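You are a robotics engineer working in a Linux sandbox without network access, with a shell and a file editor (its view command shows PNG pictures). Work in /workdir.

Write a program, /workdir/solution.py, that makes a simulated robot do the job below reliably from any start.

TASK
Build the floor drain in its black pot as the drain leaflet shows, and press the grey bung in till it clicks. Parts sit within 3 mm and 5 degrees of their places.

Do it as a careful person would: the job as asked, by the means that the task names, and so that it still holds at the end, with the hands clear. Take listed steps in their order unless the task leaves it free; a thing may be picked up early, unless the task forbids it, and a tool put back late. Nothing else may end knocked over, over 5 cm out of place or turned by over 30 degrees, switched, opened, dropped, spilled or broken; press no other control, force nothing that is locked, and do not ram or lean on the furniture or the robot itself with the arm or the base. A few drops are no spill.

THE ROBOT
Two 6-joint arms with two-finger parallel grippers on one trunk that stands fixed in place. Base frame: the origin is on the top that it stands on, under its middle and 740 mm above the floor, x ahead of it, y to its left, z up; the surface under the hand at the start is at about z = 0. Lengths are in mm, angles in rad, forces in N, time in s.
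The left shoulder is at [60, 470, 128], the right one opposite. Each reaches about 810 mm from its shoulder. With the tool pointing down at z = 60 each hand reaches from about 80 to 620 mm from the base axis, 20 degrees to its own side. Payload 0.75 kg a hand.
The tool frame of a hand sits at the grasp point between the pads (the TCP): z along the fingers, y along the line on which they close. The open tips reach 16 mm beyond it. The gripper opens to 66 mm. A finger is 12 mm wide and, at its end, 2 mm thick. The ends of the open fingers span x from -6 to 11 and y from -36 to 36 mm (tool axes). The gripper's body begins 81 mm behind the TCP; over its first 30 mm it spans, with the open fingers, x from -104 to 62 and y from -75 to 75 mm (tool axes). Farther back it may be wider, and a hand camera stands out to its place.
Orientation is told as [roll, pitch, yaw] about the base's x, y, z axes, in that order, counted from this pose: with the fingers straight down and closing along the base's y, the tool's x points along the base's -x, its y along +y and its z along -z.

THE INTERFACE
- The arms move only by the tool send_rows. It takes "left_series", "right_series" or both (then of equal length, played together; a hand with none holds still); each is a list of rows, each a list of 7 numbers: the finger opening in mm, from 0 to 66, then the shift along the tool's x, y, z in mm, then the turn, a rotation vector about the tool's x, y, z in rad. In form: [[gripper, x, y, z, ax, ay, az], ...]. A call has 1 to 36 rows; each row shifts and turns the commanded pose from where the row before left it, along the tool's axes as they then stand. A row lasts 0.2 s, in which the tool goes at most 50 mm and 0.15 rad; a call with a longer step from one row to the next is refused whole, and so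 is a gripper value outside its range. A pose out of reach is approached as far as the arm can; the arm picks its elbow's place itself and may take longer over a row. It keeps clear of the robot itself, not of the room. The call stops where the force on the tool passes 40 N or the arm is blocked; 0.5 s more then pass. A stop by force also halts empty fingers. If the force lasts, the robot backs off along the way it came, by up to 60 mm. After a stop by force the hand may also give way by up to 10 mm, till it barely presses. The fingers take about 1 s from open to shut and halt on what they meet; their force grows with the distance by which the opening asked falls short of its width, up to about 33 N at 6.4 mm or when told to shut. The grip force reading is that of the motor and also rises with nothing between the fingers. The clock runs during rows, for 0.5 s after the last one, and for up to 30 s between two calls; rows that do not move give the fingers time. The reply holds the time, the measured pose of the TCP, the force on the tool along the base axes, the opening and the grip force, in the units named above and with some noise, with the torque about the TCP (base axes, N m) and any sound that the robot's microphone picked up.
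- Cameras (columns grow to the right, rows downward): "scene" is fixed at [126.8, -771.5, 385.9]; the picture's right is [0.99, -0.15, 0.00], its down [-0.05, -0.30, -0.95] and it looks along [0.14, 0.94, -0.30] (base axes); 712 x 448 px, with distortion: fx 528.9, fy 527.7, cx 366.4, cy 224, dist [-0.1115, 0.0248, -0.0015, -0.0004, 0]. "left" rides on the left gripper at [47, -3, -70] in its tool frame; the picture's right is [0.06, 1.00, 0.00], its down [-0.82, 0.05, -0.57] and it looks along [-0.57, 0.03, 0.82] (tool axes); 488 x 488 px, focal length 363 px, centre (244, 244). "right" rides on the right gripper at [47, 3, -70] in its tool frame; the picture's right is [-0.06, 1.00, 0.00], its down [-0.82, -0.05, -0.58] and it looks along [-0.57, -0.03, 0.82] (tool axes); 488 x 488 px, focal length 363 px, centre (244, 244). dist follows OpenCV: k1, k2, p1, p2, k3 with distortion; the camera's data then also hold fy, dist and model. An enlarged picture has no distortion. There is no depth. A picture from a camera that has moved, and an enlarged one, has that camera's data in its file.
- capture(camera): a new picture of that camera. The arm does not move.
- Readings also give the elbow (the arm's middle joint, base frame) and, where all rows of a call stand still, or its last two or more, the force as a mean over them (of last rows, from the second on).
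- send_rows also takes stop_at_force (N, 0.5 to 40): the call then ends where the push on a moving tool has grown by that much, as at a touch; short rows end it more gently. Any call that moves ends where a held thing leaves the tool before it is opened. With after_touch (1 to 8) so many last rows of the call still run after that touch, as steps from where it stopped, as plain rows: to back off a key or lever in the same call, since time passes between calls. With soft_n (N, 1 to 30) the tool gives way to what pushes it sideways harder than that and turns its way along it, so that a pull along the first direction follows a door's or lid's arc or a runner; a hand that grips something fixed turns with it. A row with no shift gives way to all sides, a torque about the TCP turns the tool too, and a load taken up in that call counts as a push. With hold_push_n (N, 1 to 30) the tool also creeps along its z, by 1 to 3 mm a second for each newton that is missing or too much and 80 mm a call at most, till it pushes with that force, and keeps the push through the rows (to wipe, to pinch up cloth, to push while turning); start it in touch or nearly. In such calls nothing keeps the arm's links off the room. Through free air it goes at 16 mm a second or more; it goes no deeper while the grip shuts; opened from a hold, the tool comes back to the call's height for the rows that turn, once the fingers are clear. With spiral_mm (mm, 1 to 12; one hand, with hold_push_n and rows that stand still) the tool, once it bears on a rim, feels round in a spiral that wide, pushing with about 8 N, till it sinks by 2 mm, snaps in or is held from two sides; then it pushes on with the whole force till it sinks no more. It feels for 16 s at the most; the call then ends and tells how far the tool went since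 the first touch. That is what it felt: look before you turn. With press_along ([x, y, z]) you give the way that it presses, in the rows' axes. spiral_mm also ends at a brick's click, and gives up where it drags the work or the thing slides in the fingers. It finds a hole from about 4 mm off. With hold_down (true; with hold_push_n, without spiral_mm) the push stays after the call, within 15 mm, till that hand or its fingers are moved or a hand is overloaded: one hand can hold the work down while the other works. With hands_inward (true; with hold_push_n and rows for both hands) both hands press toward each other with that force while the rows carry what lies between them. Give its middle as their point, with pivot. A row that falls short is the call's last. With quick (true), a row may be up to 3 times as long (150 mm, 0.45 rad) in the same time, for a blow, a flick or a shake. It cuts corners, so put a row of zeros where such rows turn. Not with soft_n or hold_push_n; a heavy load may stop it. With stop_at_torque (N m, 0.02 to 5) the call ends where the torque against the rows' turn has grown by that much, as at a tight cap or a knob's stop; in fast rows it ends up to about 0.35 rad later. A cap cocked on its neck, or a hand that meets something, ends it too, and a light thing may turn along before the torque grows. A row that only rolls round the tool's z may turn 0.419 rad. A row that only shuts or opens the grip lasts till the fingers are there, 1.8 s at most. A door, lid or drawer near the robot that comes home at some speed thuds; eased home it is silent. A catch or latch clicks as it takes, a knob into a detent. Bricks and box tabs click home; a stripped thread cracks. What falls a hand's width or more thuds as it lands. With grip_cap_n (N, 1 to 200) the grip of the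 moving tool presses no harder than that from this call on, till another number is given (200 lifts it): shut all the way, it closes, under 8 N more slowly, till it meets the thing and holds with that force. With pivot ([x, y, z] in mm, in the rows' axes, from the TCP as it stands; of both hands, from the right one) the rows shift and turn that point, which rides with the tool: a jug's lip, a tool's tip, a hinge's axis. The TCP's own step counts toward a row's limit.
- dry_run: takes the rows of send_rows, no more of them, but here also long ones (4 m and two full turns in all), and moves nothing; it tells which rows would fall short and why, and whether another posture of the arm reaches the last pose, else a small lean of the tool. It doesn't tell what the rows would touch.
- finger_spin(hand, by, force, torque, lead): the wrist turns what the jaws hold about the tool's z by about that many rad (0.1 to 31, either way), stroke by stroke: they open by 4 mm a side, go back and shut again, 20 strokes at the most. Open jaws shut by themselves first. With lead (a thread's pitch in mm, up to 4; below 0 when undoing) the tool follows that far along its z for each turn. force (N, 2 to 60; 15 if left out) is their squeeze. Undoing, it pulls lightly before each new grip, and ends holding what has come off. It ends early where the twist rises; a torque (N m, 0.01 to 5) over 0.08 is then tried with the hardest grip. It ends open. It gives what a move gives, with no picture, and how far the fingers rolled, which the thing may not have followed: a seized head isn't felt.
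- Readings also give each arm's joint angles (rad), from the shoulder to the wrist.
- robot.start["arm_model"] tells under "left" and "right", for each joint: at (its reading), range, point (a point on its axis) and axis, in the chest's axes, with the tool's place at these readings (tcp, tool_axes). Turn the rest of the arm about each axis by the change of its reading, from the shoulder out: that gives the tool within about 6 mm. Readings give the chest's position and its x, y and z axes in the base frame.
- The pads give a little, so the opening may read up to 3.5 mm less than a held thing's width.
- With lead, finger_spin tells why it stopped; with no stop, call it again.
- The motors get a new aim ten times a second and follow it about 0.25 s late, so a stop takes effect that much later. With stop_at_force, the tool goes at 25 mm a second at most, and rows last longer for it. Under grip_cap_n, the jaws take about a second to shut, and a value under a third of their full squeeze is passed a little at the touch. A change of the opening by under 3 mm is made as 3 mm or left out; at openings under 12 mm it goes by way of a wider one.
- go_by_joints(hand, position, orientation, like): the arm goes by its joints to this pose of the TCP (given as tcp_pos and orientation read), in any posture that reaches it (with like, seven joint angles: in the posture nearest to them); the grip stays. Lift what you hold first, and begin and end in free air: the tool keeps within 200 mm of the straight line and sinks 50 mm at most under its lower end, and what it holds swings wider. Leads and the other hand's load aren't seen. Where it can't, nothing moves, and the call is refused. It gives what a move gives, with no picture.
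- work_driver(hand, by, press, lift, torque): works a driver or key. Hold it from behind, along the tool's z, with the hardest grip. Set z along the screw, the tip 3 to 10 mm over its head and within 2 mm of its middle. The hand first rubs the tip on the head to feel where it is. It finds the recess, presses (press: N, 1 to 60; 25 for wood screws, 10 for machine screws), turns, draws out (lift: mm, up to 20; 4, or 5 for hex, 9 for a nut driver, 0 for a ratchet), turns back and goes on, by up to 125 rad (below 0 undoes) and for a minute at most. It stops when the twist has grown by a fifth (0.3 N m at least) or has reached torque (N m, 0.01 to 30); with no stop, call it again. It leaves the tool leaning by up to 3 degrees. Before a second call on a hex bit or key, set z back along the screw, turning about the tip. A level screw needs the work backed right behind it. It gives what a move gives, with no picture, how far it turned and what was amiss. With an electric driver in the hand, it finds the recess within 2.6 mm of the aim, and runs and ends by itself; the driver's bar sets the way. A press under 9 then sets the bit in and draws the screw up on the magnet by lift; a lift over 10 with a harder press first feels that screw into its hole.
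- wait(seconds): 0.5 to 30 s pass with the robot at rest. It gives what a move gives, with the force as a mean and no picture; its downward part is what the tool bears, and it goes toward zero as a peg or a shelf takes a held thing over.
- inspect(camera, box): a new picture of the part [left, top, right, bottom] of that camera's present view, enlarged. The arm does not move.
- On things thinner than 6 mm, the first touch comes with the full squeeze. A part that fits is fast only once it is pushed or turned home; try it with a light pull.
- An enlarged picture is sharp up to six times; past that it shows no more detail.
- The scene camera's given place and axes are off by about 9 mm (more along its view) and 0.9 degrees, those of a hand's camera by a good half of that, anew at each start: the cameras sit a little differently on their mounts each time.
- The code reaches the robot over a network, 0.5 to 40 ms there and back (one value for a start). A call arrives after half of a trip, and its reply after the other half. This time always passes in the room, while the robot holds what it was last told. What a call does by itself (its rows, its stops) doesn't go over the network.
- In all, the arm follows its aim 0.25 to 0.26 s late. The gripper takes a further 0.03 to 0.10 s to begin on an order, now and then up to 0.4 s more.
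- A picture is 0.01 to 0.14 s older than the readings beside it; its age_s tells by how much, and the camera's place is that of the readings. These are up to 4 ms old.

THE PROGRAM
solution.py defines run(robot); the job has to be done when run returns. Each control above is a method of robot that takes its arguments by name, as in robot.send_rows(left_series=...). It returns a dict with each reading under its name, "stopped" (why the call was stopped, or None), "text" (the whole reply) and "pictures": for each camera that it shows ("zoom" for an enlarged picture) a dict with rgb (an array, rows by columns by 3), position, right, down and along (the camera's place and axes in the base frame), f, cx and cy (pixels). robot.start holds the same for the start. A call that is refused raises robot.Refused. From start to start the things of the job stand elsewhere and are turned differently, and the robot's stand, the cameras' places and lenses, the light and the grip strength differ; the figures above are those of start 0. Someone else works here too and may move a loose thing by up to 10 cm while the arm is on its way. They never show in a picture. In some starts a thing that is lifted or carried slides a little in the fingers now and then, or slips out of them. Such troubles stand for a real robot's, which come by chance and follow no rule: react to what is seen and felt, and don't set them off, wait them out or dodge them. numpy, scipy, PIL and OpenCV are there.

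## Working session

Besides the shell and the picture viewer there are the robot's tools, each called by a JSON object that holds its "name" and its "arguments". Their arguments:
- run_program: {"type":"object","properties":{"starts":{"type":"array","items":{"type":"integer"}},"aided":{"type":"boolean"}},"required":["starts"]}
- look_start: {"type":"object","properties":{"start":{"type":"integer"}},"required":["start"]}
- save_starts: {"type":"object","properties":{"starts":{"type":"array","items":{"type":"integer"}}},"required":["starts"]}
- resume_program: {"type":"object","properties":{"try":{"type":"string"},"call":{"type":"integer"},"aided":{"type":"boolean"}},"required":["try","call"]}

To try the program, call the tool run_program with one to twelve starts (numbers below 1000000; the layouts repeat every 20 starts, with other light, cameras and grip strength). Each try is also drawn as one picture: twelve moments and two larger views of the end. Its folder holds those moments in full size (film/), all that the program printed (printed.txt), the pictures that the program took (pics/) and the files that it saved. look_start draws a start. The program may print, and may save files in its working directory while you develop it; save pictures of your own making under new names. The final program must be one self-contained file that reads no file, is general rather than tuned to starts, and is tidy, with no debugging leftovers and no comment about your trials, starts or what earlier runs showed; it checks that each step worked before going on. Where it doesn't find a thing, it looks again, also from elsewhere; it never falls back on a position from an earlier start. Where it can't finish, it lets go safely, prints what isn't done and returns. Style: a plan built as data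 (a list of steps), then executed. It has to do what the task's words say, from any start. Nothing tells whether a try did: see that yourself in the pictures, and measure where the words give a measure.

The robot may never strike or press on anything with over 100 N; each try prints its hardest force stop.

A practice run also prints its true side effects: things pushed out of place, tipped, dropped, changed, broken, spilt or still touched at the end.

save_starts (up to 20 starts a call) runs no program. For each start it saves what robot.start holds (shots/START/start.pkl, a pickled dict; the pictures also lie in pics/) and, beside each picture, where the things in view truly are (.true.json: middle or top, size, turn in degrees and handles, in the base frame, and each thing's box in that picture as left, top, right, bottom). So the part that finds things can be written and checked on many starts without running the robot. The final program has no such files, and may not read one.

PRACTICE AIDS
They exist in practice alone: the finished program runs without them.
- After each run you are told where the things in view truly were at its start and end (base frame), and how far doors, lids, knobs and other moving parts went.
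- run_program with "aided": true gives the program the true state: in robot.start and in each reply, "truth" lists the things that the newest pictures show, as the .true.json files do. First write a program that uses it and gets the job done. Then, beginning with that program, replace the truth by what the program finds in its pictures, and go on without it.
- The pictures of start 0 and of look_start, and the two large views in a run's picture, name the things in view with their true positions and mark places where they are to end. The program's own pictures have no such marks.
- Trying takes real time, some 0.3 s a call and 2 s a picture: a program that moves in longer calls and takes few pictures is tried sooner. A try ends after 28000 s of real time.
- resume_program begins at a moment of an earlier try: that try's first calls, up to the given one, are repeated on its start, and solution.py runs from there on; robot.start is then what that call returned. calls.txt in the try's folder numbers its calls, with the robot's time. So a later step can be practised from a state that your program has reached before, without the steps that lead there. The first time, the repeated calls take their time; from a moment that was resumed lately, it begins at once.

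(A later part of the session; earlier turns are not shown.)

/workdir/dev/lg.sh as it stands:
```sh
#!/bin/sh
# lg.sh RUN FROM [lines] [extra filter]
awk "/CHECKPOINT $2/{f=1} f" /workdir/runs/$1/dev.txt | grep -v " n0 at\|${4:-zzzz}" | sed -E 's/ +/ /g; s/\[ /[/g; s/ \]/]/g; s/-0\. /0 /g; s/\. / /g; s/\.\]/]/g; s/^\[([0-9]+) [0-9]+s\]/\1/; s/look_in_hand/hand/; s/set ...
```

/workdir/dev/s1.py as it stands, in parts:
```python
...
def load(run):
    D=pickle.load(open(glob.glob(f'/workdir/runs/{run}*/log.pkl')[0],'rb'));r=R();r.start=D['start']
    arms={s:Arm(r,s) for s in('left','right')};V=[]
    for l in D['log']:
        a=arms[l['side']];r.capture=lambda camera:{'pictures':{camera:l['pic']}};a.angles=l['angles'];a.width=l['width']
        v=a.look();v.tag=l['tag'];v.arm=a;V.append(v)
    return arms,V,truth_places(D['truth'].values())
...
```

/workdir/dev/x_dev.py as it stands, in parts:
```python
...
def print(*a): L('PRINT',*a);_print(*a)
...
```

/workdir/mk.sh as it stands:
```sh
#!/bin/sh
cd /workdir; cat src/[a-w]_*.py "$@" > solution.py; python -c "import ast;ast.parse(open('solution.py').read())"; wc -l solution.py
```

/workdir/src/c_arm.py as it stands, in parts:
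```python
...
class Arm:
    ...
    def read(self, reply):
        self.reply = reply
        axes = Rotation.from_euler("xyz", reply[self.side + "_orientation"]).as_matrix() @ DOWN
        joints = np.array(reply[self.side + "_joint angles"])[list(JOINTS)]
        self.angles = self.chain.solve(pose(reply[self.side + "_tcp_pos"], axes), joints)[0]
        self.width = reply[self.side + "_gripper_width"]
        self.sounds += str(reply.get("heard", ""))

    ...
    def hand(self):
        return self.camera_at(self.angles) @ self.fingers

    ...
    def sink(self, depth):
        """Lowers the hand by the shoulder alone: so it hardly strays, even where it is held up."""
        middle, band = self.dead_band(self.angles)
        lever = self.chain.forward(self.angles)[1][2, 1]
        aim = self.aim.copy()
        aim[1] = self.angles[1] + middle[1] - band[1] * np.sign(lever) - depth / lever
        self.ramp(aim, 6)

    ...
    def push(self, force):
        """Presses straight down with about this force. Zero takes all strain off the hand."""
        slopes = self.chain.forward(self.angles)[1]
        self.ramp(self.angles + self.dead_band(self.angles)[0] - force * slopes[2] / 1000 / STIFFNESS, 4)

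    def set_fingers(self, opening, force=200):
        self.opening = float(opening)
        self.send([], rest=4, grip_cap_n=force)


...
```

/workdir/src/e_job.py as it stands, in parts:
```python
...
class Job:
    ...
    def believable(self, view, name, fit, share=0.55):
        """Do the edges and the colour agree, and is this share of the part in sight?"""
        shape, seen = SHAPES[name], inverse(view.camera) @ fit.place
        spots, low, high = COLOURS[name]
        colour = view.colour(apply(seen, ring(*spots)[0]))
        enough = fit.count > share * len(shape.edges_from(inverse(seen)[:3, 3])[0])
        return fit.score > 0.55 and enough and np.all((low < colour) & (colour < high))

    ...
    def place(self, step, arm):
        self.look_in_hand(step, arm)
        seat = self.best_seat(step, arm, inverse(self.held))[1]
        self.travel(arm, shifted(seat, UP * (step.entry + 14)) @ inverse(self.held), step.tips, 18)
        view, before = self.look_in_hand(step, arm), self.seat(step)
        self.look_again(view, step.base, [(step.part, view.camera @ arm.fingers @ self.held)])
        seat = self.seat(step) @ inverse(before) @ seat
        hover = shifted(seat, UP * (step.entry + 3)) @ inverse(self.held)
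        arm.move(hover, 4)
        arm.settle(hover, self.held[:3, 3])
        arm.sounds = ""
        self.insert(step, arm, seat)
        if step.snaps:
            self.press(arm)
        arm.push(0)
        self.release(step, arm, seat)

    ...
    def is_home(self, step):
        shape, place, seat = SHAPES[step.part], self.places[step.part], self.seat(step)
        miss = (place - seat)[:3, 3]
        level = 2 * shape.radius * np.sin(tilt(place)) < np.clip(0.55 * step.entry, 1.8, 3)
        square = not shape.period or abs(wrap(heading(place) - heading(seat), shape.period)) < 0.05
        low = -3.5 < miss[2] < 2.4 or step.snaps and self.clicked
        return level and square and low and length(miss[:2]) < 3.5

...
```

```bash
cd /workdir && python - <<'E'
p='src/e_job.py';s=open(p).read()
s=s.replace("        arm.push(0)\n","        arm.ease()\n").replace("fit.score > 0.55 and enough","fit.score > 0.52 and enough").replace("low = -3.5 <","low = -4.5 <")
open(p,'w').write(s)
p='src/c_arm.py';s=open(p).read()
s=s.replace('''        """Presses straight down with about this force. Zero takes all strain off the hand."""''','''        """Presses straight down with about this force, and with none to the sides."""''')
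s=s.replace('''    def set_fingers(''','''    def ease(self):
        """Takes the strain off the hand, so that it doesn't jump when it lets go."""
        height = self.hand[2, 3]
        self.push(3)
        if self.hand[2, 3] > height + 2:
            self.sink(self.hand[2, 3] - height)

    def set_fingers(''')
open(p,'w').write(s)
E
./mk.sh dev/x_dev.py
```

```text
1315 solution.py
```

{"name": "run_program", "arguments": {"starts": [14,15,16,17,18,19,30,31,27,28], "aided": true}}

```text
start 14: the program ran to its end; ended at 882 s after 517 calls; force stops 0; side effects: none; picture: runs/017_start14/film.png
truly, at the start (base frame, mm): trap cup middle [205.0, -44.0, 33.0], turned 100.0 degrees; rubber collar middle [265.0, 306.0, 18.0], turned 159.0 degrees; square frame middle [420.0, 200.0, 28.0], turned -90.0 degrees; dip tube middle [255.0, -135.0, 40.0], turned -90.0 degrees; hair basket middle [245.0, -260.0, 19.0], turned -90.0 degrees; steel grate middle [415.0, -145.0, 26.0], turned -90.0 degrees; hose bung middle [393.0, -299.0, 25.0], turned -147.0 degrees; drain pot middle [329.0, 0.0, 40.0], turned -90.0 degrees; drain board middle [340.0, 0.0, 13.0], turned -90.0 degrees; microfibre cloth middle [409.0, -483.0, 20.0], its own corners [[382.0, -383.0, 3.0], [389.0, -523.0, 2.0], [377.0, -576.0, 27.0], [500.0, -371.0, 2.0]], 31% lying open; drain leaflet middle [610.0, 0.0, 133.0], turned -90.0 degrees
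truly, at the end (base frame, mm): trap cup middle [310.0, 1.0, 38.0], turned 119.0 degrees; square frame middle [311.0, 2.0, 74.0], turned -178.0 degrees; dip tube middle [311.0, 2.0, 57.0], turned -79.0 degrees; hair basket middle [311.0, 1.0, 76.0], turned -79.0 degrees; steel grate middle [417.0, -142.0, 26.0], turned -91.0 degrees; hose bung middle [393.0, -299.0, 25.0], turned -147.0 degrees; microfibre cloth middle [409.0, -483.0, 20.0], its own corners [[382.0, -383.0, 3.0], [389.0, -523.0, 2.0], [377.0, -576.0, 27.0], [500.0, -371.0, 2.0]], 31% lying open; drain pot middle [329.0, 1.0, 40.0], turned -91.0 degrees
The grate: it does not go in.
The grate: it does not go in.
The grate: it does not go in.
The grate: it does not go in.
The grate: it does not go in.
The grate: it does not go in.
The grate: it does not go in.
Giving up: the grate could not be fitted.
Not fitted: grate, bung

start 15: the program ran to its end; ended at 516 s after 285 calls; force stops 0; side effects: none; picture: runs/017_start15/film.png
truly, at the start (base frame, mm): trap cup middle [198.0, 82.0, 33.0], turned 95.0 degrees; rubber collar middle [167.0, 260.0, 16.0], turned -115.0 degrees; square frame middle [420.0, 200.0, 28.0], turned -90.0 degrees; dip tube middle [255.0, -135.0, 40.0], turned -90.0 degrees; hair basket middle [245.0, -260.0, 19.0], turned -90.0 degrees; steel grate middle [415.0, -145.0, 26.0], turned -90.0 degrees; hose bung middle [425.0, -262.0, 25.0], turned -136.0 degrees; drain pot middle [329.0, 0.0, 40.0], turned -90.0 degrees; drain board middle [340.0, 0.0, 13.0], turned -90.0 degrees; drain leaflet middle [613.0, 11.0, 133.0], turned -89.0 degrees; microfibre cloth middle [409.0, -483.0, 20.0], its own corners [[382.0, -383.0, 3.0], [389.0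, -523.0, 2.0], [377.0, -576.0, 27.0], [500.0, -371.0, 2.0]], 31% lying open
truly, at the end (base frame, mm): trap cup middle [310.0, 1.0, 38.0], turned 116.0 degrees; square frame middle [311.0, 1.0, 74.0], turned -178.0 degrees; dip tube middle [310.0, 1.0, 57.0], turned -98.0 degrees; hair basket middle [311.0, 0.0, 76.0], turned -57.0 degrees; steel grate middle [310.0, 0.0, 96.0], turned 2.0 degrees; hose bung middle [310.0, 0.0, 109.0], turned -105.0 degrees; microfibre cloth middle [409.0, -483.0, 20.0], its own corners [[382.0, -383.0, 3.0], [389.0, -523.0, 2.0], [377.0, -576.0, 27.0], [500.0, -371.0, 2.0]], 31% lying open; drain pot middle [329.0, 0.0, 40.0], turned -90.0 degrees
The drain is built and its bung has clicked in.

start 16: the program ran to its end; ended at 508 s after 289 calls; force stops 0; side effects: none; picture: runs/017_start16/film.png
truly, at the start (base frame, mm): trap cup middle [201.0, -22.0, 33.0], turned 19.0 degrees; rubber collar middle [269.0, 309.0, 18.0], turned 126.0 degrees; square frame middle [420.0, 200.0, 28.0], turned -90.0 degrees; dip tube middle [255.0, -135.0, 40.0], turned -90.0 degrees; hair basket middle [245.0, -260.0, 19.0], turned -90.0 degrees; steel grate middle [415.0, -145.0, 26.0], turned -90.0 degrees; hose bung middle [424.0, -267.0, 25.0], turned 38.0 degrees; drain pot middle [329.0, 0.0, 40.0], turned -90.0 degrees; drain board middle [340.0, 0.0, 13.0], turned -90.0 degrees; drain leaflet middle [614.0, -5.0, 133.0], turned -91.0 degrees; microfibre cloth middle [409.0, -483.0, 20.0], its own corners [[382.0, -383.0, 3.0], [389.0, -523.0, 2.0], [377.0, -576.0, 27.0], [500.0, -371.0, 2.0]], 31% lying open
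truly, at the end (base frame, mm): trap cup middle [309.0, 1.0, 38.0], turned 39.0 degrees; square frame middle [309.0, -1.0, 74.0], turned -179.0 degrees; dip tube middle [309.0, -1.0, 57.0], turned -101.0 degrees; hair basket middle [309.0, -1.0, 76.0], turned -58.0 degrees; steel grate middle [309.0, -1.0, 96.0], turned 1.0 degrees; hose bung middle [309.0, -1.0, 109.0], turned 70.0 degrees; microfibre cloth middle [409.0, -483.0, 20.0], its own corners [[382.0, -383.0, 3.0], [389.0, -523.0, 2.0], [377.0, -576.0, 27.0], [500.0, -371.0, 2.0]], 31% lying open; drain pot middle [329.0, 0.0, 40.0], turned -90.0 degrees
The drain is built and its bung has clicked in.

start 17: the program ran to its end; ended at 686 s after 381 calls; force stops 0; side effects: none; picture: runs/017_start17/film.png
truly, at the start (base frame, mm): trap cup middle [160.0, 106.0, 33.0], turned 62.0 degrees; rubber collar middle [150.0, 288.0, 18.0], turned -79.0 degrees; square frame middle [330.0, 230.0, 28.0], turned -71.0 degrees; dip tube middle [205.0, -85.0, 40.0], turned -90.0 degrees; hair basket middle [195.0, -210.0, 19.0], turned -90.0 degrees; steel grate middle [365.0, -95.0, 26.0], turned -90.0 degrees; hose bung middle [271.0, -198.0, 25.0], turned 82.0 degrees; drain pot middle [279.0, 50.0, 40.0], turned -90.0 degrees; drain board middle [290.0, 50.0, 13.0], turned -90.0 degrees; drain leaflet middle [560.0, 50.0, 133.0], turned -90.0 degrees; microfibre cloth middle [359.0, -433.0, 20.0], its own corners [[332.0, -333.0, 3.0], [339.0, -473.0, 2.0], [327.0, -526.0, 27.0], [450.0, -321.0, 2.0]], 31% lying open
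truly, at the end (base frame, mm): square frame middle [262.0, 49.0, 74.0], turned -90.0 degrees; dip tube middle [262.0, 49.0, 57.0], turned -79.0 degrees; steel grate middle [263.0, 50.0, 96.0], turned -90.0 degrees; hose bung middle [263.0, 50.0, 109.0], turned 133.0 degrees; microfibre cloth middle [359.0, -433.0, 20.0], its own corners [[332.0, -333.0, 3.0], [339.0, -473.0, 2.0], [327.0, -526.0, 27.0], [450.0, -321.0, 2.0]], 31% lying open; drain pot middle [279.0, 50.0, 40.0], turned -90.0 degrees; drain board middle [290.0, 50.0, 13.0], turned -90.0 degrees
The grate: it is not home.
The grate: it does not go in.
The bung: it is no longer where it was seen.
The drain is built and its bung has clicked in.

start 18: the program ran to its end; ended at 485 s after 261 calls; force stops 0; side effects: none; picture: runs/017_start18/film.png
truly, at the start (base frame, mm): trap cup middle [117.0, 193.0, 29.0], turned 97.0 degrees; rubber collar middle [210.0, 295.0, 18.0], turned -90.0 degrees; square frame middle [370.0, 250.0, 28.0], turned -90.0 degrees; dip tube middle [205.0, -85.0, 40.0], turned -90.0 degrees; hair basket middle [195.0, -210.0, 19.0], turned -90.0 degrees; steel grate middle [365.0, -95.0, 26.0], turned -90.0 degrees; hose bung middle [312.0, -248.0, 25.0], turned 43.0 degrees; drain pot middle [279.0, 50.0, 40.0], turned -90.0 degrees; drain board middle [290.0, 50.0, 13.0], turned -90.0 degrees; drain leaflet middle [564.0, 28.0, 133.0], turned -89.0 degrees; microfibre cloth middle [359.0, -433.0, 20.0], its own corners [[332.0, -333.0, 3.0], [339.0, -473.0, 2.0], [327.0, -526.0, 27.0], [450.0, -321.0, 2.0]], 31% lying open
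truly, at the end (base frame, mm): trap cup middle [260.0, 51.0, 38.0], turned 157.0 degrees; square frame middle [260.0, 51.0, 74.0], turned -179.0 degrees; dip tube middle [260.0, 51.0, 57.0], turned -76.0 degrees; steel grate middle [261.0, 51.0, 96.0], turned -89.0 degrees; hose bung middle [260.0, 51.0, 109.0], turned 134.0 degrees; microfibre cloth middle [359.0, -433.0, 20.0], its own corners [[332.0, -333.0, 3.0], [339.0, -473.0, 2.0], [327.0, -526.0, 27.0], [450.0, -321.0, 2.0]], 31% lying open; drain pot middle [279.0, 50.0, 40.0], turned -90.0 degrees; drain board middle [290.0, 50.0, 13.0], turned -90.0 degrees
The drain is built and its bung has clicked in.

start 19: the program ran to its end; ended at 432 s after 239 calls; force stops 0; side effects: none; picture: runs/017_start19/film.png
truly, at the start (base frame, mm): trap cup middle [209.0, 17.0, 33.0], turned -151.0 degrees; square frame middle [420.0, 200.0, 28.0], turned -90.0 degrees; dip tube middle [255.0, -135.0, 40.0], turned -90.0 degrees; hair basket middle [245.0, -260.0, 19.0], turned -90.0 degrees; steel grate middle [369.0, -189.0, 24.0], turned 91.0 degrees; hose bung middle [230.0, -327.0, 25.0], turned -66.0 degrees; drain pot middle [329.0, 0.0, 40.0], turned -90.0 degrees; drain board middle [340.0, 0.0, 13.0], turned -90.0 degrees; drain leaflet middle [610.0, 0.0, 133.0], turned -90.0 degrees; microfibre cloth middle [409.0, -483.0, 20.0], its own corners [[382.0, -383.0, 3.0], [389.0, -523.0, 2.0], [377.0, -576.0, 27.0], [500.0, -371.0, 2.0]], 31% lying open
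truly, at the end (base frame, mm): trap cup middle [310.0, 1.0, 38.0], turned -126.0 degrees; square frame middle [309.0, -1.0, 74.0], turned -179.0 degrees; dip tube middle [309.0, -2.0, 57.0], turned -118.0 degrees; hair basket middle [309.0, -2.0, 76.0], turned -59.0 degrees; steel grate middle [310.0, -1.0, 96.0], turned 91.0 degrees; hose bung middle [230.0, -327.0, 25.0], turned -66.0 degrees; microfibre cloth middle [409.0, -483.0, 20.0], its own corners [[382.0, -383.0, 3.0], [389.0, -523.0, 2.0], [377.0, -576.0, 27.0], [500.0, -371.0, 2.0]], 31% lying open; drain pot middle [329.0, 0.0, 40.0], turned -90.0 degrees
The bung: the camera can't get to it.
The bung: the camera can't get to it.
The bung: the camera can't get to it.
The bung: the camera can't get to it.
The bung: the camera can't get to it.
The bung: the camera can't get to it.
The bung: the camera can't get to it.
Giving up: the bung could not be fitted.
Not fitted: bung

start 30: the program ran to its end; ended at 176 s after 93 calls; force stops 0; side effects: none; picture: runs/017_start30/film.png
truly, at the start (base frame, mm): trap cup middle [118.0, 78.0, 29.0], turned -32.0 degrees; rubber collar middle [227.0, 394.0, 16.0], turned -78.0 degrees; square frame middle [288.0, 215.0, 28.0], turned 116.0 degrees; dip tube middle [205.0, -85.0, 40.0], turned -90.0 degrees; hair basket middle [195.0, -210.0, 19.0], turned -90.0 degrees; steel grate middle [365.0, -95.0, 26.0], turned -90.0 degrees; hose bung middle [411.0, -224.0, 25.0], turned 25.0 degrees; drain pot middle [279.0, 50.0, 40.0], turned -90.0 degrees; drain board middle [290.0, 50.0, 13.0], turned -90.0 degrees; drain leaflet middle [566.0, 53.0, 133.0], turned -90.0 degrees; microfibre cloth middle [359.0, -433.0, 20.0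], its own corners [[332.0, -333.0, 3.0], [339.0, -473.0, 2.0], [327.0, -526.0, 27.0], [450.0, -321.0, 2.0]], 31% lying open
truly, at the end (base frame, mm): trap cup middle [118.0, 78.0, 29.0], turned -32.0 degrees; rubber collar middle [227.0, 394.0, 16.0], turned -78.0 degrees; square frame middle [288.0, 215.0, 28.0], turned 116.0 degrees; dip tube middle [205.0, -85.0, 40.0], turned -90.0 degrees; hair basket middle [195.0, -210.0, 19.0], turned -90.0 degrees; steel grate middle [365.0, -95.0, 26.0], turned -90.0 degrees; hose bung middle [411.0, -224.0, 25.0], turned 25.0 degrees; drain pot middle [279.0, 50.0, 40.0], turned -90.0 degrees; drain board middle [290.0, 50.0, 13.0], turned -90.0 degrees; microfibre cloth middle [359.0, -433.0, 20.0], its own corners [[332.0, -333.0, 3.0], [339.0, -473.0, 2.0], [327.0, -526.0, 27.0], [450.0, -321.0, 2.0]], 31% lying open
The cup: a move was refused (row 1 steps farther than a row can; nothing moved).
The cup: a move was refused (row 1 steps farther than a row can; nothing moved).
The cup: a move was refused (row 1 steps farther than a row can; nothing moved).
The cup: a move was refused (row 1 steps farther than a row can; nothing moved).
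The cup: a move was refused (row 1 steps farther than a row can; nothing moved).
The cup: a move was refused (row 1 steps farther than a row can; nothing moved).
The cup: a move was refused (row 1 steps farther than a row can; nothing moved).
Giving up: a move was refused (row 1 steps farther than a row can; nothing moved).
The arm could not be parked: a move was refused (row 1 steps farther than a row can; nothing moved).
Not fitted: cup, collar, frame, tube, basket, grate, bung

start 31: the program ran to its end; ended at 604 s after 337 calls; force stops 0; side effects: none; picture: runs/017_start31/film.png
truly, at the start (base frame, mm): trap cup middle [164.0, -36.0, 28.0], turned -171.0 degrees; rubber collar middle [209.0, 192.0, 18.0], turned 160.0 degrees; square frame middle [420.0, 200.0, 28.0], turned -90.0 degrees; dip tube middle [255.0, -135.0, 40.0], turned -90.0 degrees; hair basket middle [245.0, -260.0, 19.0], turned -90.0 degrees; steel grate middle [415.0, -145.0, 26.0], turned -90.0 degrees; hose bung middle [439.0, -271.0, 25.0], turned 121.0 degrees; drain pot middle [329.0, 0.0, 40.0], turned -90.0 degrees; drain board middle [340.0, 0.0, 13.0], turned -90.0 degrees; drain leaflet middle [610.0, 0.0, 133.0], turned -90.0 degrees; microfibre cloth middle [409.0, -483.0, 20.0], its own corners [[382.0, -383.0, 3.0], [389.0, -523.0, 2.0], [377.0, -576.0, 27.0], [500.0, -371.0, 2.0]], 31% lying open
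truly, at the end (base frame, mm): trap cup middle [310.0, -1.0, 38.0], turned -127.0 degrees; square frame middle [309.0, 1.0, 74.0], turned -90.0 degrees; dip tube middle [309.0, 1.0, 57.0], turned -79.0 degrees; hair basket middle [308.0, 1.0, 76.0], turned -79.0 degrees; steel grate middle [309.0, 0.0, 96.0], turned -90.0 degrees; hose bung middle [309.0, 0.0, 110.0], turned 150.0 degrees; microfibre cloth middle [409.0, -483.0, 20.0], its own corners [[382.0, -383.0, 3.0], [389.0, -523.0, 2.0], [377.0, -576.0, 27.0], [500.0, -371.0, 2.0]], 31% lying open; drain pot middle [329.0, 0.0, 40.0], turned -90.0 degrees
The cup: it is no longer where it was seen.
The collar: it is not home.
The drain is built and its bung has clicked in.

start 27: the program ran to its end; ended at 494 s after 281 calls; force stops 0; side effects: none; picture: runs/017_start27/film.png
truly, at the start (base frame, mm): trap cup middle [155.0, 116.0, 33.0], turned -46.0 degrees; rubber collar middle [108.0, 286.0, 15.0], turned -95.0 degrees; square frame middle [321.0, 212.0, 28.0], turned 88.0 degrees; dip tube middle [205.0, -85.0, 40.0], turned -90.0 degrees; hair basket middle [195.0, -210.0, 19.0], turned -90.0 degrees; steel grate middle [365.0, -95.0, 26.0], turned -90.0 degrees; hose bung middle [367.0, -231.0, 25.0], turned 77.0 degrees; drain pot middle [279.0, 50.0, 40.0], turned -90.0 degrees; drain board middle [290.0, 50.0, 13.0], turned -90.0 degrees; drain leaflet middle [560.0, 50.0, 133.0], turned -90.0 degrees; microfibre cloth middle [359.0, -433.0, 20.0], its own corners [[332.0, -333.0, 3.0], [339.0, -473.0, 2.0], [327.0, -526.0, 27.0], [450.0, -321.0, 2.0]], 31% lying open
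truly, at the end (base frame, mm): trap cup middle [259.0, 50.0, 38.0], turned -27.0 degrees; square frame middle [259.0, 48.0, 74.0], turned 90.0 degrees; dip tube middle [259.0, 48.0, 57.0], turned -81.0 degrees; steel grate middle [260.0, 48.0, 96.0], turned -90.0 degrees; hose bung middle [260.0, 48.0, 110.0], turned 108.0 degrees; microfibre cloth middle [359.0, -433.0, 20.0], its own corners [[332.0, -333.0, 3.0], [339.0, -473.0, 2.0], [327.0, -526.0, 27.0], [450.0, -321.0, 2.0]], 31% lying open; drain pot middle [279.0, 50.0, 40.0], turned -90.0 degrees; drain board middle [290.0, 50.0, 13.0], turned -90.0 degrees
The drain is built and its bung has clicked in.

start 28: the program ran to its end; ended at 115 s after 51 calls; force stops 0; side effects: none; picture: runs/017_start28/film.png
truly, at the start (base frame, mm): trap cup middle [84.0, 138.0, 33.0], turned 13.0 degrees; rubber collar middle [78.0, 266.0, 17.0], turned -17.0 degrees; square frame middle [258.0, 143.0, 28.0], turned -6.0 degrees; dip tube middle [155.0, -135.0, 40.0], turned -90.0 degrees; hair basket middle [145.0, -260.0, 19.0], turned -90.0 degrees; steel grate middle [315.0, -145.0, 26.0], turned -90.0 degrees; hose bung middle [288.0, -254.0, 25.0], turned -84.0 degrees; drain pot middle [229.0, 0.0, 40.0], turned -90.0 degrees; drain board middle [240.0, 0.0, 13.0], turned -90.0 degrees; drain leaflet middle [510.0, 0.0, 133.0], turned -90.0 degrees; microfibre cloth middle [309.0, -483.0, 20.0], its own corners [[282.0, -383.0, 3.0], [289.0, -523.0, 2.0], [277.0, -576.0, 27.0], [400.0, -371.0, 2.0]], 31% lying open
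truly, at the end (base frame, mm): trap cup middle [84.0, 138.0, 33.0], turned 13.0 degrees; rubber collar middle [78.0, 266.0, 17.0], turned -17.0 degrees; square frame middle [258.0, 143.0, 28.0], turned -6.0 degrees; dip tube middle [155.0, -135.0, 40.0], turned -90.0 degrees; hair basket middle [145.0, -260.0, 19.0], turned -90.0 degrees; steel grate middle [315.0, -145.0, 26.0], turned -90.0 degrees; hose bung middle [288.0, -254.0, 25.0], turned -84.0 degrees; drain pot middle [229.0, 0.0, 40.0], turned -90.0 degrees; microfibre cloth middle [309.0, -483.0, 20.0], its own corners [[282.0, -383.0, 3.0], [289.0, -523.0, 2.0], [277.0, -576.0, 27.0], [400.0, -371.0, 2.0]], 31% lying open; drain board middle [240.0, 0.0, 13.0], turned -90.0 degrees
Giving up: a move was refused (row 1 steps farther than a row can; nothing moved).
The arm could not be parked: a move was refused (row 1 steps farther than a row can; nothing moved).
Not fitted: cup, collar, frame, tube, basket, grate, bung
```

```bash
cd /workdir; dev/lg.sh 017_start14 basket 70 "cand\|see pick\|fing\|move r" | tail -48
```

```text
239 sink 9.3 w 47.6 moved [-0.3 -1.8 -1.1 -0.5 0 -0.1] F [1.2, 4.0, 13.2]
240 see hand grate 0.77 n582 at [319.8 -1.4 92.1] tilt 0.3 yaw 0.6 moved [0 0 0 -0.1 -0.1 -0] T[309, 0, 100] f92.0 y-89.0 t0
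240 proud 7.9 entry 4.2 [-0.1 -1.5 7.5 -0.4 -0.1 -0.1]
241 rub 1.5 w 47.6 moved [0.7 1.3 -1.7 0.5 0.6 0.5] F [2.4, 1.9, 10.7]
242 see hand grate 0.77 n580 at [319.9 0 90.8] tilt 1.6 yaw 1.3 moved [-0.2 -0.1 0.2 -0.4 1 0.2] T[310, 2, 98] f89.0 y-88.0 t1
242 proud 7.6 entry 4.2 [0.2 -0.2 6 -0.3 1.5 0.6]
243 rub 2.0 w 47.6 moved [-0.5 -0.3 -0.1 -0.1 0.1 -0.1] F [-0.3, -2.4, 9.5]
244 see hand grate 0.78 n580 at [319.3 -0.2 90.7] tilt 1.6 yaw 1.1 moved [0 0 0 0.1 0 -0] T[309, 1, 98] f89.0 y-88.0 t2
244 proud 7.6 entry 4.2 [-0.3 -0.5 5.9 -0.3 1.6 0.4]
245 rub 2.5 w 47.6 moved [0.2 0.7 0 0.1 -0.2 -0.1] F [-0.5, -2.3, 6.9]
246 see hand grate 0.78 n580 at [319.9 0.4 90.8] tilt 1.7 yaw 1.1 moved [0 0 -0.1 -0.1 0.2 0] T[309, 2, 98] f88.0 y-88.0 t2
246 proud 7.4 entry 4.2 [-0.1 0.2 5.7 -0.3 1.6 0.4]
247 rub 3.0 w 47.8 moved [-0.1 0.1 -0.2 0 0 -0] F [1.6, 4.0, 10.1]
248 see hand grate 0.79 n579 at [319.7 0.6 90.5] tilt 2.0 yaw 1.1 moved [-0.1 0 -0.1 -0.1 0.4 0] T[309, 2, 98] f88.0 y-88.0 t2
248 proud 7.5 entry 4.2 [-0.3 0.3 5.4 -0.4 2 0.4]
249 rub 4.0 w 47.8 moved [0 -0.7 0.3 -0.3 -0.1 0.2] F [-3.4, -8.5, 4.9]
250 see hand grate 0.79 n580 at [319.5 0 90.6] tilt 1.9 yaw 1.6 moved [0 0.1 0 0.3 0 0.2] T[309, 1, 98] f88.0 y-88.0 t2
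250 proud 7.6 entry 4.2 [-0.2 -0.4 5.6 -0.4 1.8 0.8]
250 PRINT The grate: it does not go in.
256 settle 2 [-0.5 0.3 -0.6 -0.2 0 0.2]
260 STEP grate right lean 0.00
269 settle 3 [0.2 0.3 0.6 -0.1 -0.1 0]
270 settle 0 [-0.3 -0.6 0.5 -0.1 0 -0.1]
273 see hand grate 0.78 n583 at [423.9 -148.9 55.8] tilt 0.9 yaw -0.4 moved [0.8 -0.4 -0.2 -0.2 0 0.1] T[415, -146, 64] f55.0 y-90.0 t1
277 see hand grate 0.77 n585 at [320.6 -0.1 102.1] tilt 0.2 yaw 0.6 moved [0 0 0 0 0 -0] T[310, 2, 110] f102.0 y-89.0 t0
278 settle 0 [-0.4 -0.4 -0.2 -0.3 0.3 0.1]
279 sink 8.2 w 47.6 moved [-0.3 0 -0.3 0 0.1 -0] F [1.5, 2.5, 12.0]
280 see hand grate 0.77 n583 at [320 0.4 92.2] tilt 0.3 yaw 0.6 moved [-0.1 -0.2 0.1 -0.6 0.2 0] T[309, 2, 100] f92.0 y-89.0 t0
280 proud 7.6 entry 4.2 [0 0.2 7.3 -0.3 0.1 -0.1]
281 rub 1.5 w 47.6 moved [0.1 0.2 0 0 0 0] F [2.2, 4.6, 15.2]
282 see hand grate 0.78 n582 at [320.1 0.6 92.2] tilt 0.3 yaw 0.6 moved [0 0 0 0.1 0 0] T[309, 2, 100] f92.0 y-89.0 t0
282 proud 7.6 entry 4.2 [0.1 0.4 7.3 -0.2 0.1 -0.1]
283 rub 2.0 w 47.6 moved [-0.7 -1 -1.4 -0.2 0.3 0.6] F [2.4, 4.1, 10.7]
284 see hand grate 0.78 n581 at [318.8 -0.3 91.2] tilt 1.1 yaw 1.1 moved [-0.1 0.1 0.4 0.2 0.6 -0.1] T[309, 1, 99] f90.0 y-88.0 t1
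284 proud 7.4 entry 4.2 [-0.7 -0.5 6.3 -0.3 1.1 0.4]
285 rub 2.5 w 47.8 moved [0.4 1.1 0 0.3 -0.2 -0.2] F [2.5, 3.6, 10.0]
286 see hand grate 0.78 n580 at [319.5 0.8 91.3] tilt 1.3 yaw 1.0 moved [-0.1 0 -0.2 -0.3 0.5 0.1] T[309, 2, 99] f89.0 y-88.0 t1
286 proud 7.5 entry 4.2 [-0.3 0.6 6.1 -0.4 1.3 0.3]
287 rub 3.0 w 47.8 moved [0.2 0 0.1 -0.1 -0.2 0.2] F [0.7, 0.3, 6.8]
288 see hand grate 0.78 n579 at [319.7 0.8 91.3] tilt 1.5 yaw 1.3 moved [0 0 -0.1 0.1 0.3 0.1] T[309, 2, 98] f89.0 y-88.0 t1
288 proud 7.5 entry 4.2 [-0.1 0.6 6 -0.4 1.4 0.6]
289 rub 4.0 w 47.8 moved [0.7 -0.2 0 0.1 -0.1 0] F [-0.1, -3.4, 3.9]
290 see hand grate 0.77 n579 at [320.6 0.8 90.9] tilt 1.5 yaw 1.4 moved [0 0 -0.1 0 0.2 0.1] T[310, 2, 98] f89.0 y-88.0 t1
290 proud 7.5 entry 4.2 [0.6 0.4 5.9 -0.3 1.5 0.7]
290 PRINT The grate: it does not go in.
297 settle 3 [0.1 0.6 0.2 0.2 0 0]
301 STEP grate right lean 0.00
309 settle 2 [-0.7 0.6 -2.4 0 0.3 -0.2]
```

```bash
cd /workdir; for r in 28 30; do grep -v "cand" runs/017_start$r/dev.txt | sed -E 's/ +/ /g' | grep -B9 -m1 "refused" | cut -c1-230; tail -4 runs/017_start$r/calls.txt | cut -c1-200; echo; done; python dev/stats.py '017*'
```

```text
[35 78s] pot 0.72
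[37 82s] pot 0.78
[41 94s] see confirm frame 0.74 n688 at [250.9 146.5 9.4] tilt 0.3 yaw -4.2 moved [ 0.5 -0.6 0.3 -0.5 1. 0. ] T[258, 143, 28] f10.0 y-6.0 t0
[43 101s] see confirm grate 0.72 n895 at [ 313.1 -140.6 16.8] tilt 0.2 yaw 1.5 moved [-2.6 0.7 1.7 0.3 0.4 -0. ] T[315, -145, 26] f18.0 y-90.0 t0
[45 104s] see confirm tube 0.77 n518 at [ 152.7 -132.2 8.4] tilt 0.3 yaw 0.8 moved [-2.1 1.3 -1.1 0. 0.3 0. ] T[155, -135, 40] f10.0 y-90.0 t0
[47 109s] see confirm cup 0.88 n247 at [ 78.2 139.3 7.3] tilt 0.6 yaw -0.0 moved [ 2.9 1.9 -1.6 -0.2 -1. -0. ] T[84, 138, 33] f10.0 y13.0 t0
[48 114s] text left hand out of reach, approached as far as the arm can: row 10 (row 10: the arm would meet the robot's body; short by 8.0 mm and 0.017 rad) {'left hand out of reach, approached as far as the arm can': "row 10 (row
[48 114s] move left [ 36.6 -100.4 175.8] [ -6.7 145.6 41.2 11. 5.6 -1. ] F [1.9, 6.1, -1.9]
[49 114s] see confirm basket 0.85 n244 at [ 150.3 -264.5 2.2] tilt 1.4 yaw 0.0 moved [ 2.9 -0.1 -2.3 -1. -0.7 0. ] T[145, -260, 19] f10.0 y-90.0 t0
[49 114s] PRINT Giving up: a move was refused (row 1 steps farther than a row can; nothing moved).
46 109.0 s send_rows
47 109.1 s capture
48 114.0 s send_rows
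49 114.1 s capture

[63 152s] set_fingers (56,) w 55.9 moved [ 0.5 0.5 -0.9 0.1 -0.3 0.1] F [3.6, 4.4, 8.0]
[64 153s] text left hand out of reach, approached as far as the arm can: row 1 (row 1: the arm would meet the robot's body; short by 25.0 mm and 0.052 rad) {'left hand out of reach, approached as far as the arm can': "row 1 (row 1
[65 154s] text left hand out of reach, approached as far as the arm can: row 1 (row 1: the arm would meet the robot's body; short by 27.0 mm and 0.052 rad) {'left hand out of reach, approached as far as the arm can': "row 1 (row 1
[66 154s] text left hand out of reach, approached as far as the arm can: row 1 (row 1: the arm would meet the robot's body; short by 26.0 mm and 0.052 rad) {'left hand out of reach, approached as far as the arm can': "row 1 (row 1
[67 155s] text left hand out of reach, approached as far as the arm can: row 1 (row 1: the arm would meet the robot's body; short by 28.0 mm and 0.052 rad) {'left hand out of reach, approached as far as the arm can': "row 1 (row 1
[68 156s] text left hand out of reach, approached as far as the arm can: row 1 (row 1: the arm would meet the robot's body; short by 28.0 mm and 0.052 rad) {'left hand out of reach, approached as far as the arm can': "row 1 (row 1
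[69 156s] text left hand out of reach, approached as far as the arm can: row 1 (row 1: the arm would meet the robot's body; short by 28.0 mm and 0.052 rad) {'left hand out of reach, approached as far as the arm can': "row 1 (row 1
[70 157s] text left hand out of reach, approached as far as the arm can: row 1 (row 1: the arm would meet the robot's body; short by 30.0 mm and 0.07 rad) {'left hand out of reach, approached as far as the arm can': "row 1 (row 1:
[70 157s] settle 7 [ -3.8 -5.8 -36.5 -0.6 -4.2 -1.7]
[70 157s] PRINT The cup: a move was refused (row 1 steps farther than a row can; nothing moved).
81 172.1 s send_rows
82 173.5 s send_rows
83 174.8 s send_rows
84 176.2 s send_rows

pot [[ 0.67  0.71  0.74  0.69  0.7   0.78  0.66  0.57  0.75  0.6 ]
 [ 0.75  0.78  0.79  0.78  0.76  0.81  0.74  0.66  0.8   0.71]
 [14.   14.   14.   14.   14.   14.   14.   10.   14.   13.  ]]
confirm grate 0.66/0.74 tube 0.69/0.78 cup 0.66/0.89 basket 0.75/0.88 collar 0.62/0.71 frame 0.64/0.76 bung 0.25/0.68
pick cup 0.08/0.86 collar 0.61/0.79 frame 0.68/0.76 tube 0.73/0.82 basket 0.74/0.84 grate 0.69/0.75 bung 0.36/0.66
look_in_hand cup 0.70/0.74 collar 0.44/0.62 frame 0.67/0.75 tube 0.73/0.79 basket 0.65/0.84 grate 0.73/0.79 bung 0.54/0.64
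look_at_seat cup 0.68/0.73 collar 0.51/0.73 frame 0.62/0.76 tube 0.76/0.81 basket 0.70/0.77 grate 0.73/0.78 bung 0.38/0.67
cup     xy max 0.9 z -0.3..0.1 tilt 0.3  rubs [10]
collar  xy max 1.0 z -2.0..-0.6 tilt 0.7  rubs [6 2 0 1]
frame   xy max 1.8 z -1.2..0.3 tilt 0.4 yaw 0.7 rubs [3 5]
tube    xy max 1.1 z -0.4..1.6 tilt 0.2  rubs [4 4]
basket  xy max 2.4 z -1.5..-0.7 tilt 0.4  rubs [6 2]
grate   xy max 1.3 z -0.0..1.1 tilt 0.5 yaw 1.0 rubs [2 2 0 2 2 8]
bung    xy max 2.1 z -0.0..1.8 tilt 1.4  rubs [11  3]
```

```bash
cd /workdir; grep -E "STEP|look_again|look_at_seat|HOME" runs/017_start14/dev.txt | sed -E 's/ +/ /g; s/moved//' | cut -c1-150 | head -26; echo;  dev/lg.sh 017_start17 frame 200 "cand\|see pick\|fing\|move r\|move l\|see hand\|settle\|confirm" | cut -c1-140 | grep -v CHECKP | head -64
```

```text
[68 165s] STEP cup left lean 0.00
[93 202s] see look_again pot 0.72 n381 at [320.2 -0.4 10.1] tilt 0.2 yaw 0.0  [-0.2 0.6 0.6 0.2 0.1 -0. ] T[329, 0, 40] f10.0 y-90.0 t0
[103 216s] see look_at_seat cup 0.74 n227 at [319.8 -0.6 14.8] tilt 0.2 yaw 30.0  [-0.5 -0.1 -0.3 -0.2 -0.1 0. ] T[310, 0, 38] f15.0 y120.0 t0
[103 216s] HOME cup True [-0.5 -0.1 -0.3] tilt 0.2 yaw 30.0
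[103 216s] STEP collar left lean 0.00
[123 250s] see look_again pot 0.58 n242 at [320.3 -0.7 10.7] tilt 0.3 yaw 0.3  [-0. -0.2 0.6 -0.3 -0. 0.3] T[329, 0, 40] f10.0 y-90.0 t0
[135 267s] see look_at_seat collar 0.73 n402 at [320.7 -0.9 52.7] tilt 0.1 yaw 30.0  [ 0.4 -0.4 -2. -0. 0.1 0. ] T[310, 0, 62] f54.0 y120.0 t0
[135 267s] HOME collar True [ 0.4 -0.4 -2. ] tilt 0.1 yaw 30.0
[135 267s] STEP frame left lean 0.00
[151 294s] see look_again pot 0.76 n51 at [320.2 -0.1 10.4] tilt 0.0 yaw 0.0  [-0.1 0.4 -0.2 0. 0. 0. ] T[329, 0, 40] f10.0 y-90.0 t0
[163 313s] see look_at_seat frame 0.75 n551 at [321. 0.5 55.1] tilt 0.4 yaw 0.7  [ 0.7 1. -1.1 0.4 0.1 0.7] T[311, 1, 74] f56.0 y-179.0 t0
[163 313s] HOME frame True [ 0.7 1. -1.1] tilt 0.4 yaw 0.7
[163 313s] STEP tube right lean 0.00
[181 346s] see look_again frame 0.69 n210 at [321. -0.8 55.4] tilt 0.1 yaw 0.1  [ 0.1 -1.3 0.3 -0.5 0. -0.6] T[311, 1, 74] f56.0 y-179.0 t0
[193 362s] see look_at_seat tube 0.76 n497 at [320.9 -1. 27.6] tilt 0.2 yaw -19.9  [-0.1 -0.4 -0.2 -0.2 0. -0. ] T[310, 1, 57] f28.0 y-79.0 t0
[193 362s] see look_again frame 0.64 n351 at [320.6 0.8 53.6] tilt 1.2 yaw 0.8  [-0.4 1.4 -1.9 1.2 0.2 0.7] T[311, 1, 74] f56.0 y-179.0 t0
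[193 362s] HOME tube True [ 0.2 -1.1 1.6] tilt 0.2 yaw -20.7
[193 362s] STEP basket right lean 0.00
[209 393s] see look_again tube 0.76 n268 at [320.7 -1.1 27.9] tilt 0.5 yaw -19.9  [-0.2 -0.1 0.3 -0.2 0.1 -0. ] T[310, 1, 57] f28.0 y-79.0 t0
[219 408s] see look_at_seat basket 0.70 n183 at [320.4 -1.8 65.7] tilt 0.4 yaw -19.9  [-0.4 -1. -1.2 0.4 0. 0. ] T[310, 0, 76] f67.0 y-80.0 t0
[219 408s] see look_again frame 0.69 n370 at [320.2 0.5 53.2] tilt 1.3 yaw 0.7  [-0.5 0.4 -0.4 1.3 0.2 -0.1] T[310, 1, 74] f56.0 y-179.0 t0
[219 408s] HOME basket True [-0.4 -1. -1.2] tilt 0.4 yaw -0.0
[219 408s] STEP grate right lean 0.00
[236 435s] see look_again frame 0.00 n0 at [316.5 2.2 58.4] tilt 0.0 yaw 0.7  [-3.8 2.5 5.2 0. -0. 0. ] T[310, 1, 74] f56.0 y-179.0 t0
[260 477s] STEP grate right lean 0.00
[277 500s] see look_again frame 0.00 n0 at [316.5 2.2 58.4] tilt 0.0 yaw 0.7  [-3.8 2.5 5.2 0. 0. -0. ] T[310, 1, 74] f56.0 y-178.0 t0

123 STEP frame left lean 0.00
135 see hand frame 0.83 n111 at [350.5 292.3 50.7] tilt 0.7 yaw 17.3 moved [-0.2 0.1 -0.9 -0.1 0.1 0.1] T[354, 288, 69] f49.0 y-74.0 t1
139 see hand frame 0.75 n110 at [258.6 52.4 84.5] tilt 0.2 yaw 1.2 moved [0 0 -0.3 0 0.1 -0] T[259, 49, 103] f84.0 y-90.0 t1
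139 see look_again pot 0.74 n79 at [259.1 53.3 10.3] tilt 0.1 yaw 1.0 moved [0.3 0.2 0 0 0.1 0] T[279, 50, 40] f10.0 y-90.0 t0
147 sink 9.0 w 2.7 moved [0.4 0 -9.2 1 0.3 -0.1] F [-0.9, 2.3, -1.1]
148 see hand frame 0.75 n110 at [258.8 53.3 65.1] tilt 1.2 yaw 1.1 moved [0 0 0 0 0 0.1] T[260, 50, 84] f63.0 y-90.0 t2
148 proud 10.2 entry 14.4 [0 0.3 9 1 0.6 0.1]
150 push 3 w 2.7 moved [0 0.1 0 0 0 -0] F [-0.2, -1.5, -1.3]
155 see look_at_seat frame 0.81 n540 at [259.1 52.8 55.9] tilt 0.3 yaw 1.0 moved [0.2 -0.3 0 -0.2 0.2 -0] T[260, 50, 74] f56.0 y-90.0 t0
155 HOME frame True [0.2 -0.3 -0] tilt 0.3 yaw -0.0
155 STEP tube right lean 0.15
171 see hand tube 0.80 n433 at [205.4 -83 54.7] tilt 0.4 yaw -29.5 moved [0 0.4 0.2 -0.1 0.2 -0] T[205, -85, 83] f54.0 y-89.0 t0
175 see hand tube 0.80 n433 at [259.6 53 47.7] tilt 0.2 yaw -18.9 moved [0 0 0 0 0 0] T[261, 51, 76] f47.0 y-79.0 t0
175 see look_again frame 0.72 n158 at [259.4 52.2 56.1] tilt 0.1 yaw 1.2 moved [0.4 -0.7 0.2 0.2 -0.1 0.2] T[260, 50, 74] f56.0 y-90.0 t0
183 sink 9.2 w 53.2 moved [-0.2 0.3 -9.1 -0.9 0.1 -0] F [-0.4, -3.1, 0.2]
184 see hand tube 0.80 n433 at [259 50.4 29.6] tilt 1.1 yaw -18.8 moved [0 0 0 0 0 -0] T[260, 48, 58] f28.0 y-79.0 t1
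184 proud 1.9 entry 6.0 [-0.5 -1 1.1 -1 0.3 -0.1]
185 push 3 w 53.2 moved [-0.6 -0.5 3.1 -0.3 0.1 0] F [-3.6, -8.4, -2.1]
186 sink 3.1 w 53.2 moved [0.3 1 -3.5 -0.1 0 -0] F [-2.9, -9.5, -0.5]
191 see look_at_seat tube 0.86 n457 at [258.9 51.6 28] tilt 0.1 yaw -18.8 moved [-0.4 -0.5 -0.5 -0.1 0 -0] T[260, 49, 57] f28.0 y-79.0 t0
191 see look_again frame 0.72 n380 at [259.1 51.1 56] tilt 0.1 yaw 0.9 moved [-0.3 -0.9 -0.1 0 -0.1 -0.4] T[260, 49, 74] f56.0 y-90.0 t0
191 HOME tube True [-0.1 0.4 -0.4] tilt 0.1 yaw -19.6
191 STEP basket right lean 0.00
203 see hand basket 0.81 n144 at [199.1 -207.6 54.7] tilt 0.4 yaw -29.8 moved [0.8 0 0.2 0 0.3 -0] T[197, -210, 63] f54.0 y-90.0 t0
207 see hand basket 0.83 n144 at [260.3 51.7 102] tilt 0.3 yaw -18.6 moved [0.1 0.1 -0.1 0.2 -0.1 0] T[261, 49, 111] f102.0 y-79.0 t0
207 see look_again tube 0.83 n267 at [259 51.3 28.4] tilt 0.2 yaw -18.8 moved [0.1 -0.2 0.4 -0.1 0.1 -0] T[260, 49, 57] f28.0 y-79.0 t0
213 sink 8.8 w 8.0 moved [0.2 0.3 -4.7 -0.6 0.1 0] F [0.8, 2.0, 2.4]
214 see hand basket 0.84 n144 at [259.8 50.7 86.1] tilt 0.6 yaw -18.9 moved [0 0 0 0 0.1 0] T[261, 48, 95] f86.0 y-79.0 t1
214 proud 19.3 entry 20.0 [0.4 -0.3 19.1 -0.6 0.2 -0.1]
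215 rub 1.5 w 8.0 moved [1 0.5 -5.3 0 -0.1 -0.1] F [-0.9, -2.6, 1.0]
216 see hand basket 0.79 n144 at [260.7 51.4 81.2] tilt 0.6 yaw -18.9 moved [-0.1 0 0.2 0 0.1 -0] T[261, 48, 90] f81.0 y-79.0 t1
216 proud 14.2 entry 20.0 [1.4 0.2 14 -0.6 0.2 -0.2]
218 push 3 w 8.0 moved [-0.1 -0.3 -0.2 0.1 -0.2 -0] F [0.0, 3.6, 1.2]
223 see look_at_seat basket 0.78 n181 at [260.2 50 66.5] tilt 0.2 yaw -18.8 moved [1.1 -1.4 -0.9 0 0.1 0] T[261, 47, 76] f67.0 y-79.0 t0
223 see look_again frame 0.73 n407 at [258.9 50.8 56.2] tilt 0.4 yaw 0.8 moved [-0.1 -0.4 0.2 -0.4 -0.2 -0.1] T[260, 48, 74] f56.0 y-90.0 t0
223 HOME basket True [1.1 -1.4 -0.9] tilt 0.2 yaw 0.0
223 STEP grate right lean 0.00
236 see hand grate 0.83 n547 at [365 -91.6 58.5] tilt 0.8 yaw 0.7 moved [-0.9 0.8 0.1 -0.2 0.1 -0] T[364, -96, 66] f57.0 y-90.0 t1
240 see hand grate 0.79 n548 at [259.4 50.2 106] tilt 0.2 yaw 0.9 moved [0 0 0 0 0 0] T[260, 47, 113] f105.0 y-90.0 t0
240 see look_again frame 0.76 n26 at [254.2 50.9 58.7] tilt 0.0 yaw 0.9 moved [-4.6 -0.1 2.5 0 0 0.1] T[260, 48, 74] f56.0 y-90.0 t0
242 sink 7.7 w 47.5 moved [-0.1 -0.6 -4.4 -0.2 0.4 -0.3] F [2.7, 8.1, 15.0]
243 see hand grate 0.85 n540 at [259.2 49.8 90.3] tilt 2.2 yaw 0.9 moved [0 -0.3 0.1 -2 -0.2 0.2] T[260, 47, 98] f88.0 y-90.0 t2
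243 proud 4.7 entry 4.2 [-0.2 -0.6 2.6 -2.1 0 0.1]
244 rub 1.5 w 47.5 moved [0.7 1.9 -2.4 0 -0.2 0.1] F [2.8, 10.4, 13.0]
245 see hand grate 0.84 n543 at [259.9 52.1 88.4] tilt 0.2 yaw 0.9 moved [0 0.2 0.3 1.9 0.2 -0.2] T[261, 49, 96] f88.0 y-90.0 t0
245 proud 0.7 entry 4.2 [0.5 1.6 0.5 -0.2 0 0.1]
246 push 3 w 47.5 moved [0.6 1.4 5.6 0.3 0 0] F [-5.2, -12.2, -5.9]
247 sink 5.6 w 47.5 moved [0.2 0.1 -1.7 0.1 0 -0] F [-1.2, -0.9, 12.0]
252 see look_at_seat grate 0.78 n840 at [263.6 54 92.2] tilt 0.2 yaw 2.2 moved [4.8 3 4.3 -0.2 0.1 1.4] T[264, 52, 100] f92.0 y-88.0 t0
252 HOME grate False [4.8 3 4.3] tilt 0.2 yaw 1.4
252 PRINT The grate: it is not home.
252 HOME grate False [4.8 3 4.3] tilt 0.2 yaw 1.4
252 STEP grate left lean 0.00
268 see hand grate 0.85 n558 at [262.7 55.3 133.8] tilt 0.6 yaw 2.4 moved [-0.1 0.3 0.8 0.2 -0.1 0] T[264, 52, 141] f133.0 y-88.0 t0
271 see hand grate 0.85 n558 at [258.3 51.9 104.6] tilt 0.4 yaw 0.6 moved [0 0 0 0 0 -0] T[259, 49, 112] f104.0 y-90.0 t0
271 see look_again frame 0.85 n26 at [262.6 49.7 59.8] tilt 0.0 yaw 0.3 moved [3.8 -1.3 3.7 0 0 -0.4] T[260, 49, 74] f56.0 y-90.0 t0
274 sink 7.0 w 47.5 moved [0 0.5 -1.9 0.2 0.1 0.1] F [0.3, 0.3, 7.5]
275 see hand grate 0.86 n558 at [257.9 51.1 92.3] tilt 0.1 yaw 1.0 moved [0 0 0.1 -0.3 0.1 0] T[259, 48, 100] f92.0 y-90.0 t0
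275 proud 4.6 entry 4.2 [-0.7 0.7 4.4 0.1 0.1 0.2]
276 rub 1.5 w 47.5 moved [0.1 -0.3 -1 0.3 0.1 -0.2] F [-0.4, 1.0, 10.6]
277 see hand grate 0.85 n559 at [258 51 91.7] tilt 0.5 yaw 0.7 moved [-0.1 0 0.2 -0.3 0.3 -0.1] T[259, 48, 99] f91.0 y-90.0 t1
277 proud 4.2 entry 4.2 [-0.6 0.5 3.7 0.1 0.6 -0]
278 rub 2.0 w 47.5 moved [-0.4 -0.4 -0.3 -0.2 -0.2 -0.1] F [1.5, 0.4, 11.3]
279 see hand grate 0.85 n557 at [257.7 50.7 91.2] tilt 0.9 yaw 0.6 moved [-0.1 0 -0.2 0.5 0.4 -0] T[259, 48, 99] f90.0 y-90.0 t1
```

```bash
cd /workdir/dev; python - <<'E'
import pickle
S=pickle.load(open('/workdir/runs/017_start14/shots.pkl','rb'))
print([(i,s['n']) for i,s in enumerate([s for s in S if s['name']=='frame' and s['who']=='look_again'])][:4])
E
sed -e 's/330/660/g; s/165/330/g; s/cols=4/cols=2/' crop.py > crop2.py; python crop2.py frame look_again 017_start14:2
```

```text
[(0, 181), (1, 193), (2, 219), (3, 236)]
```

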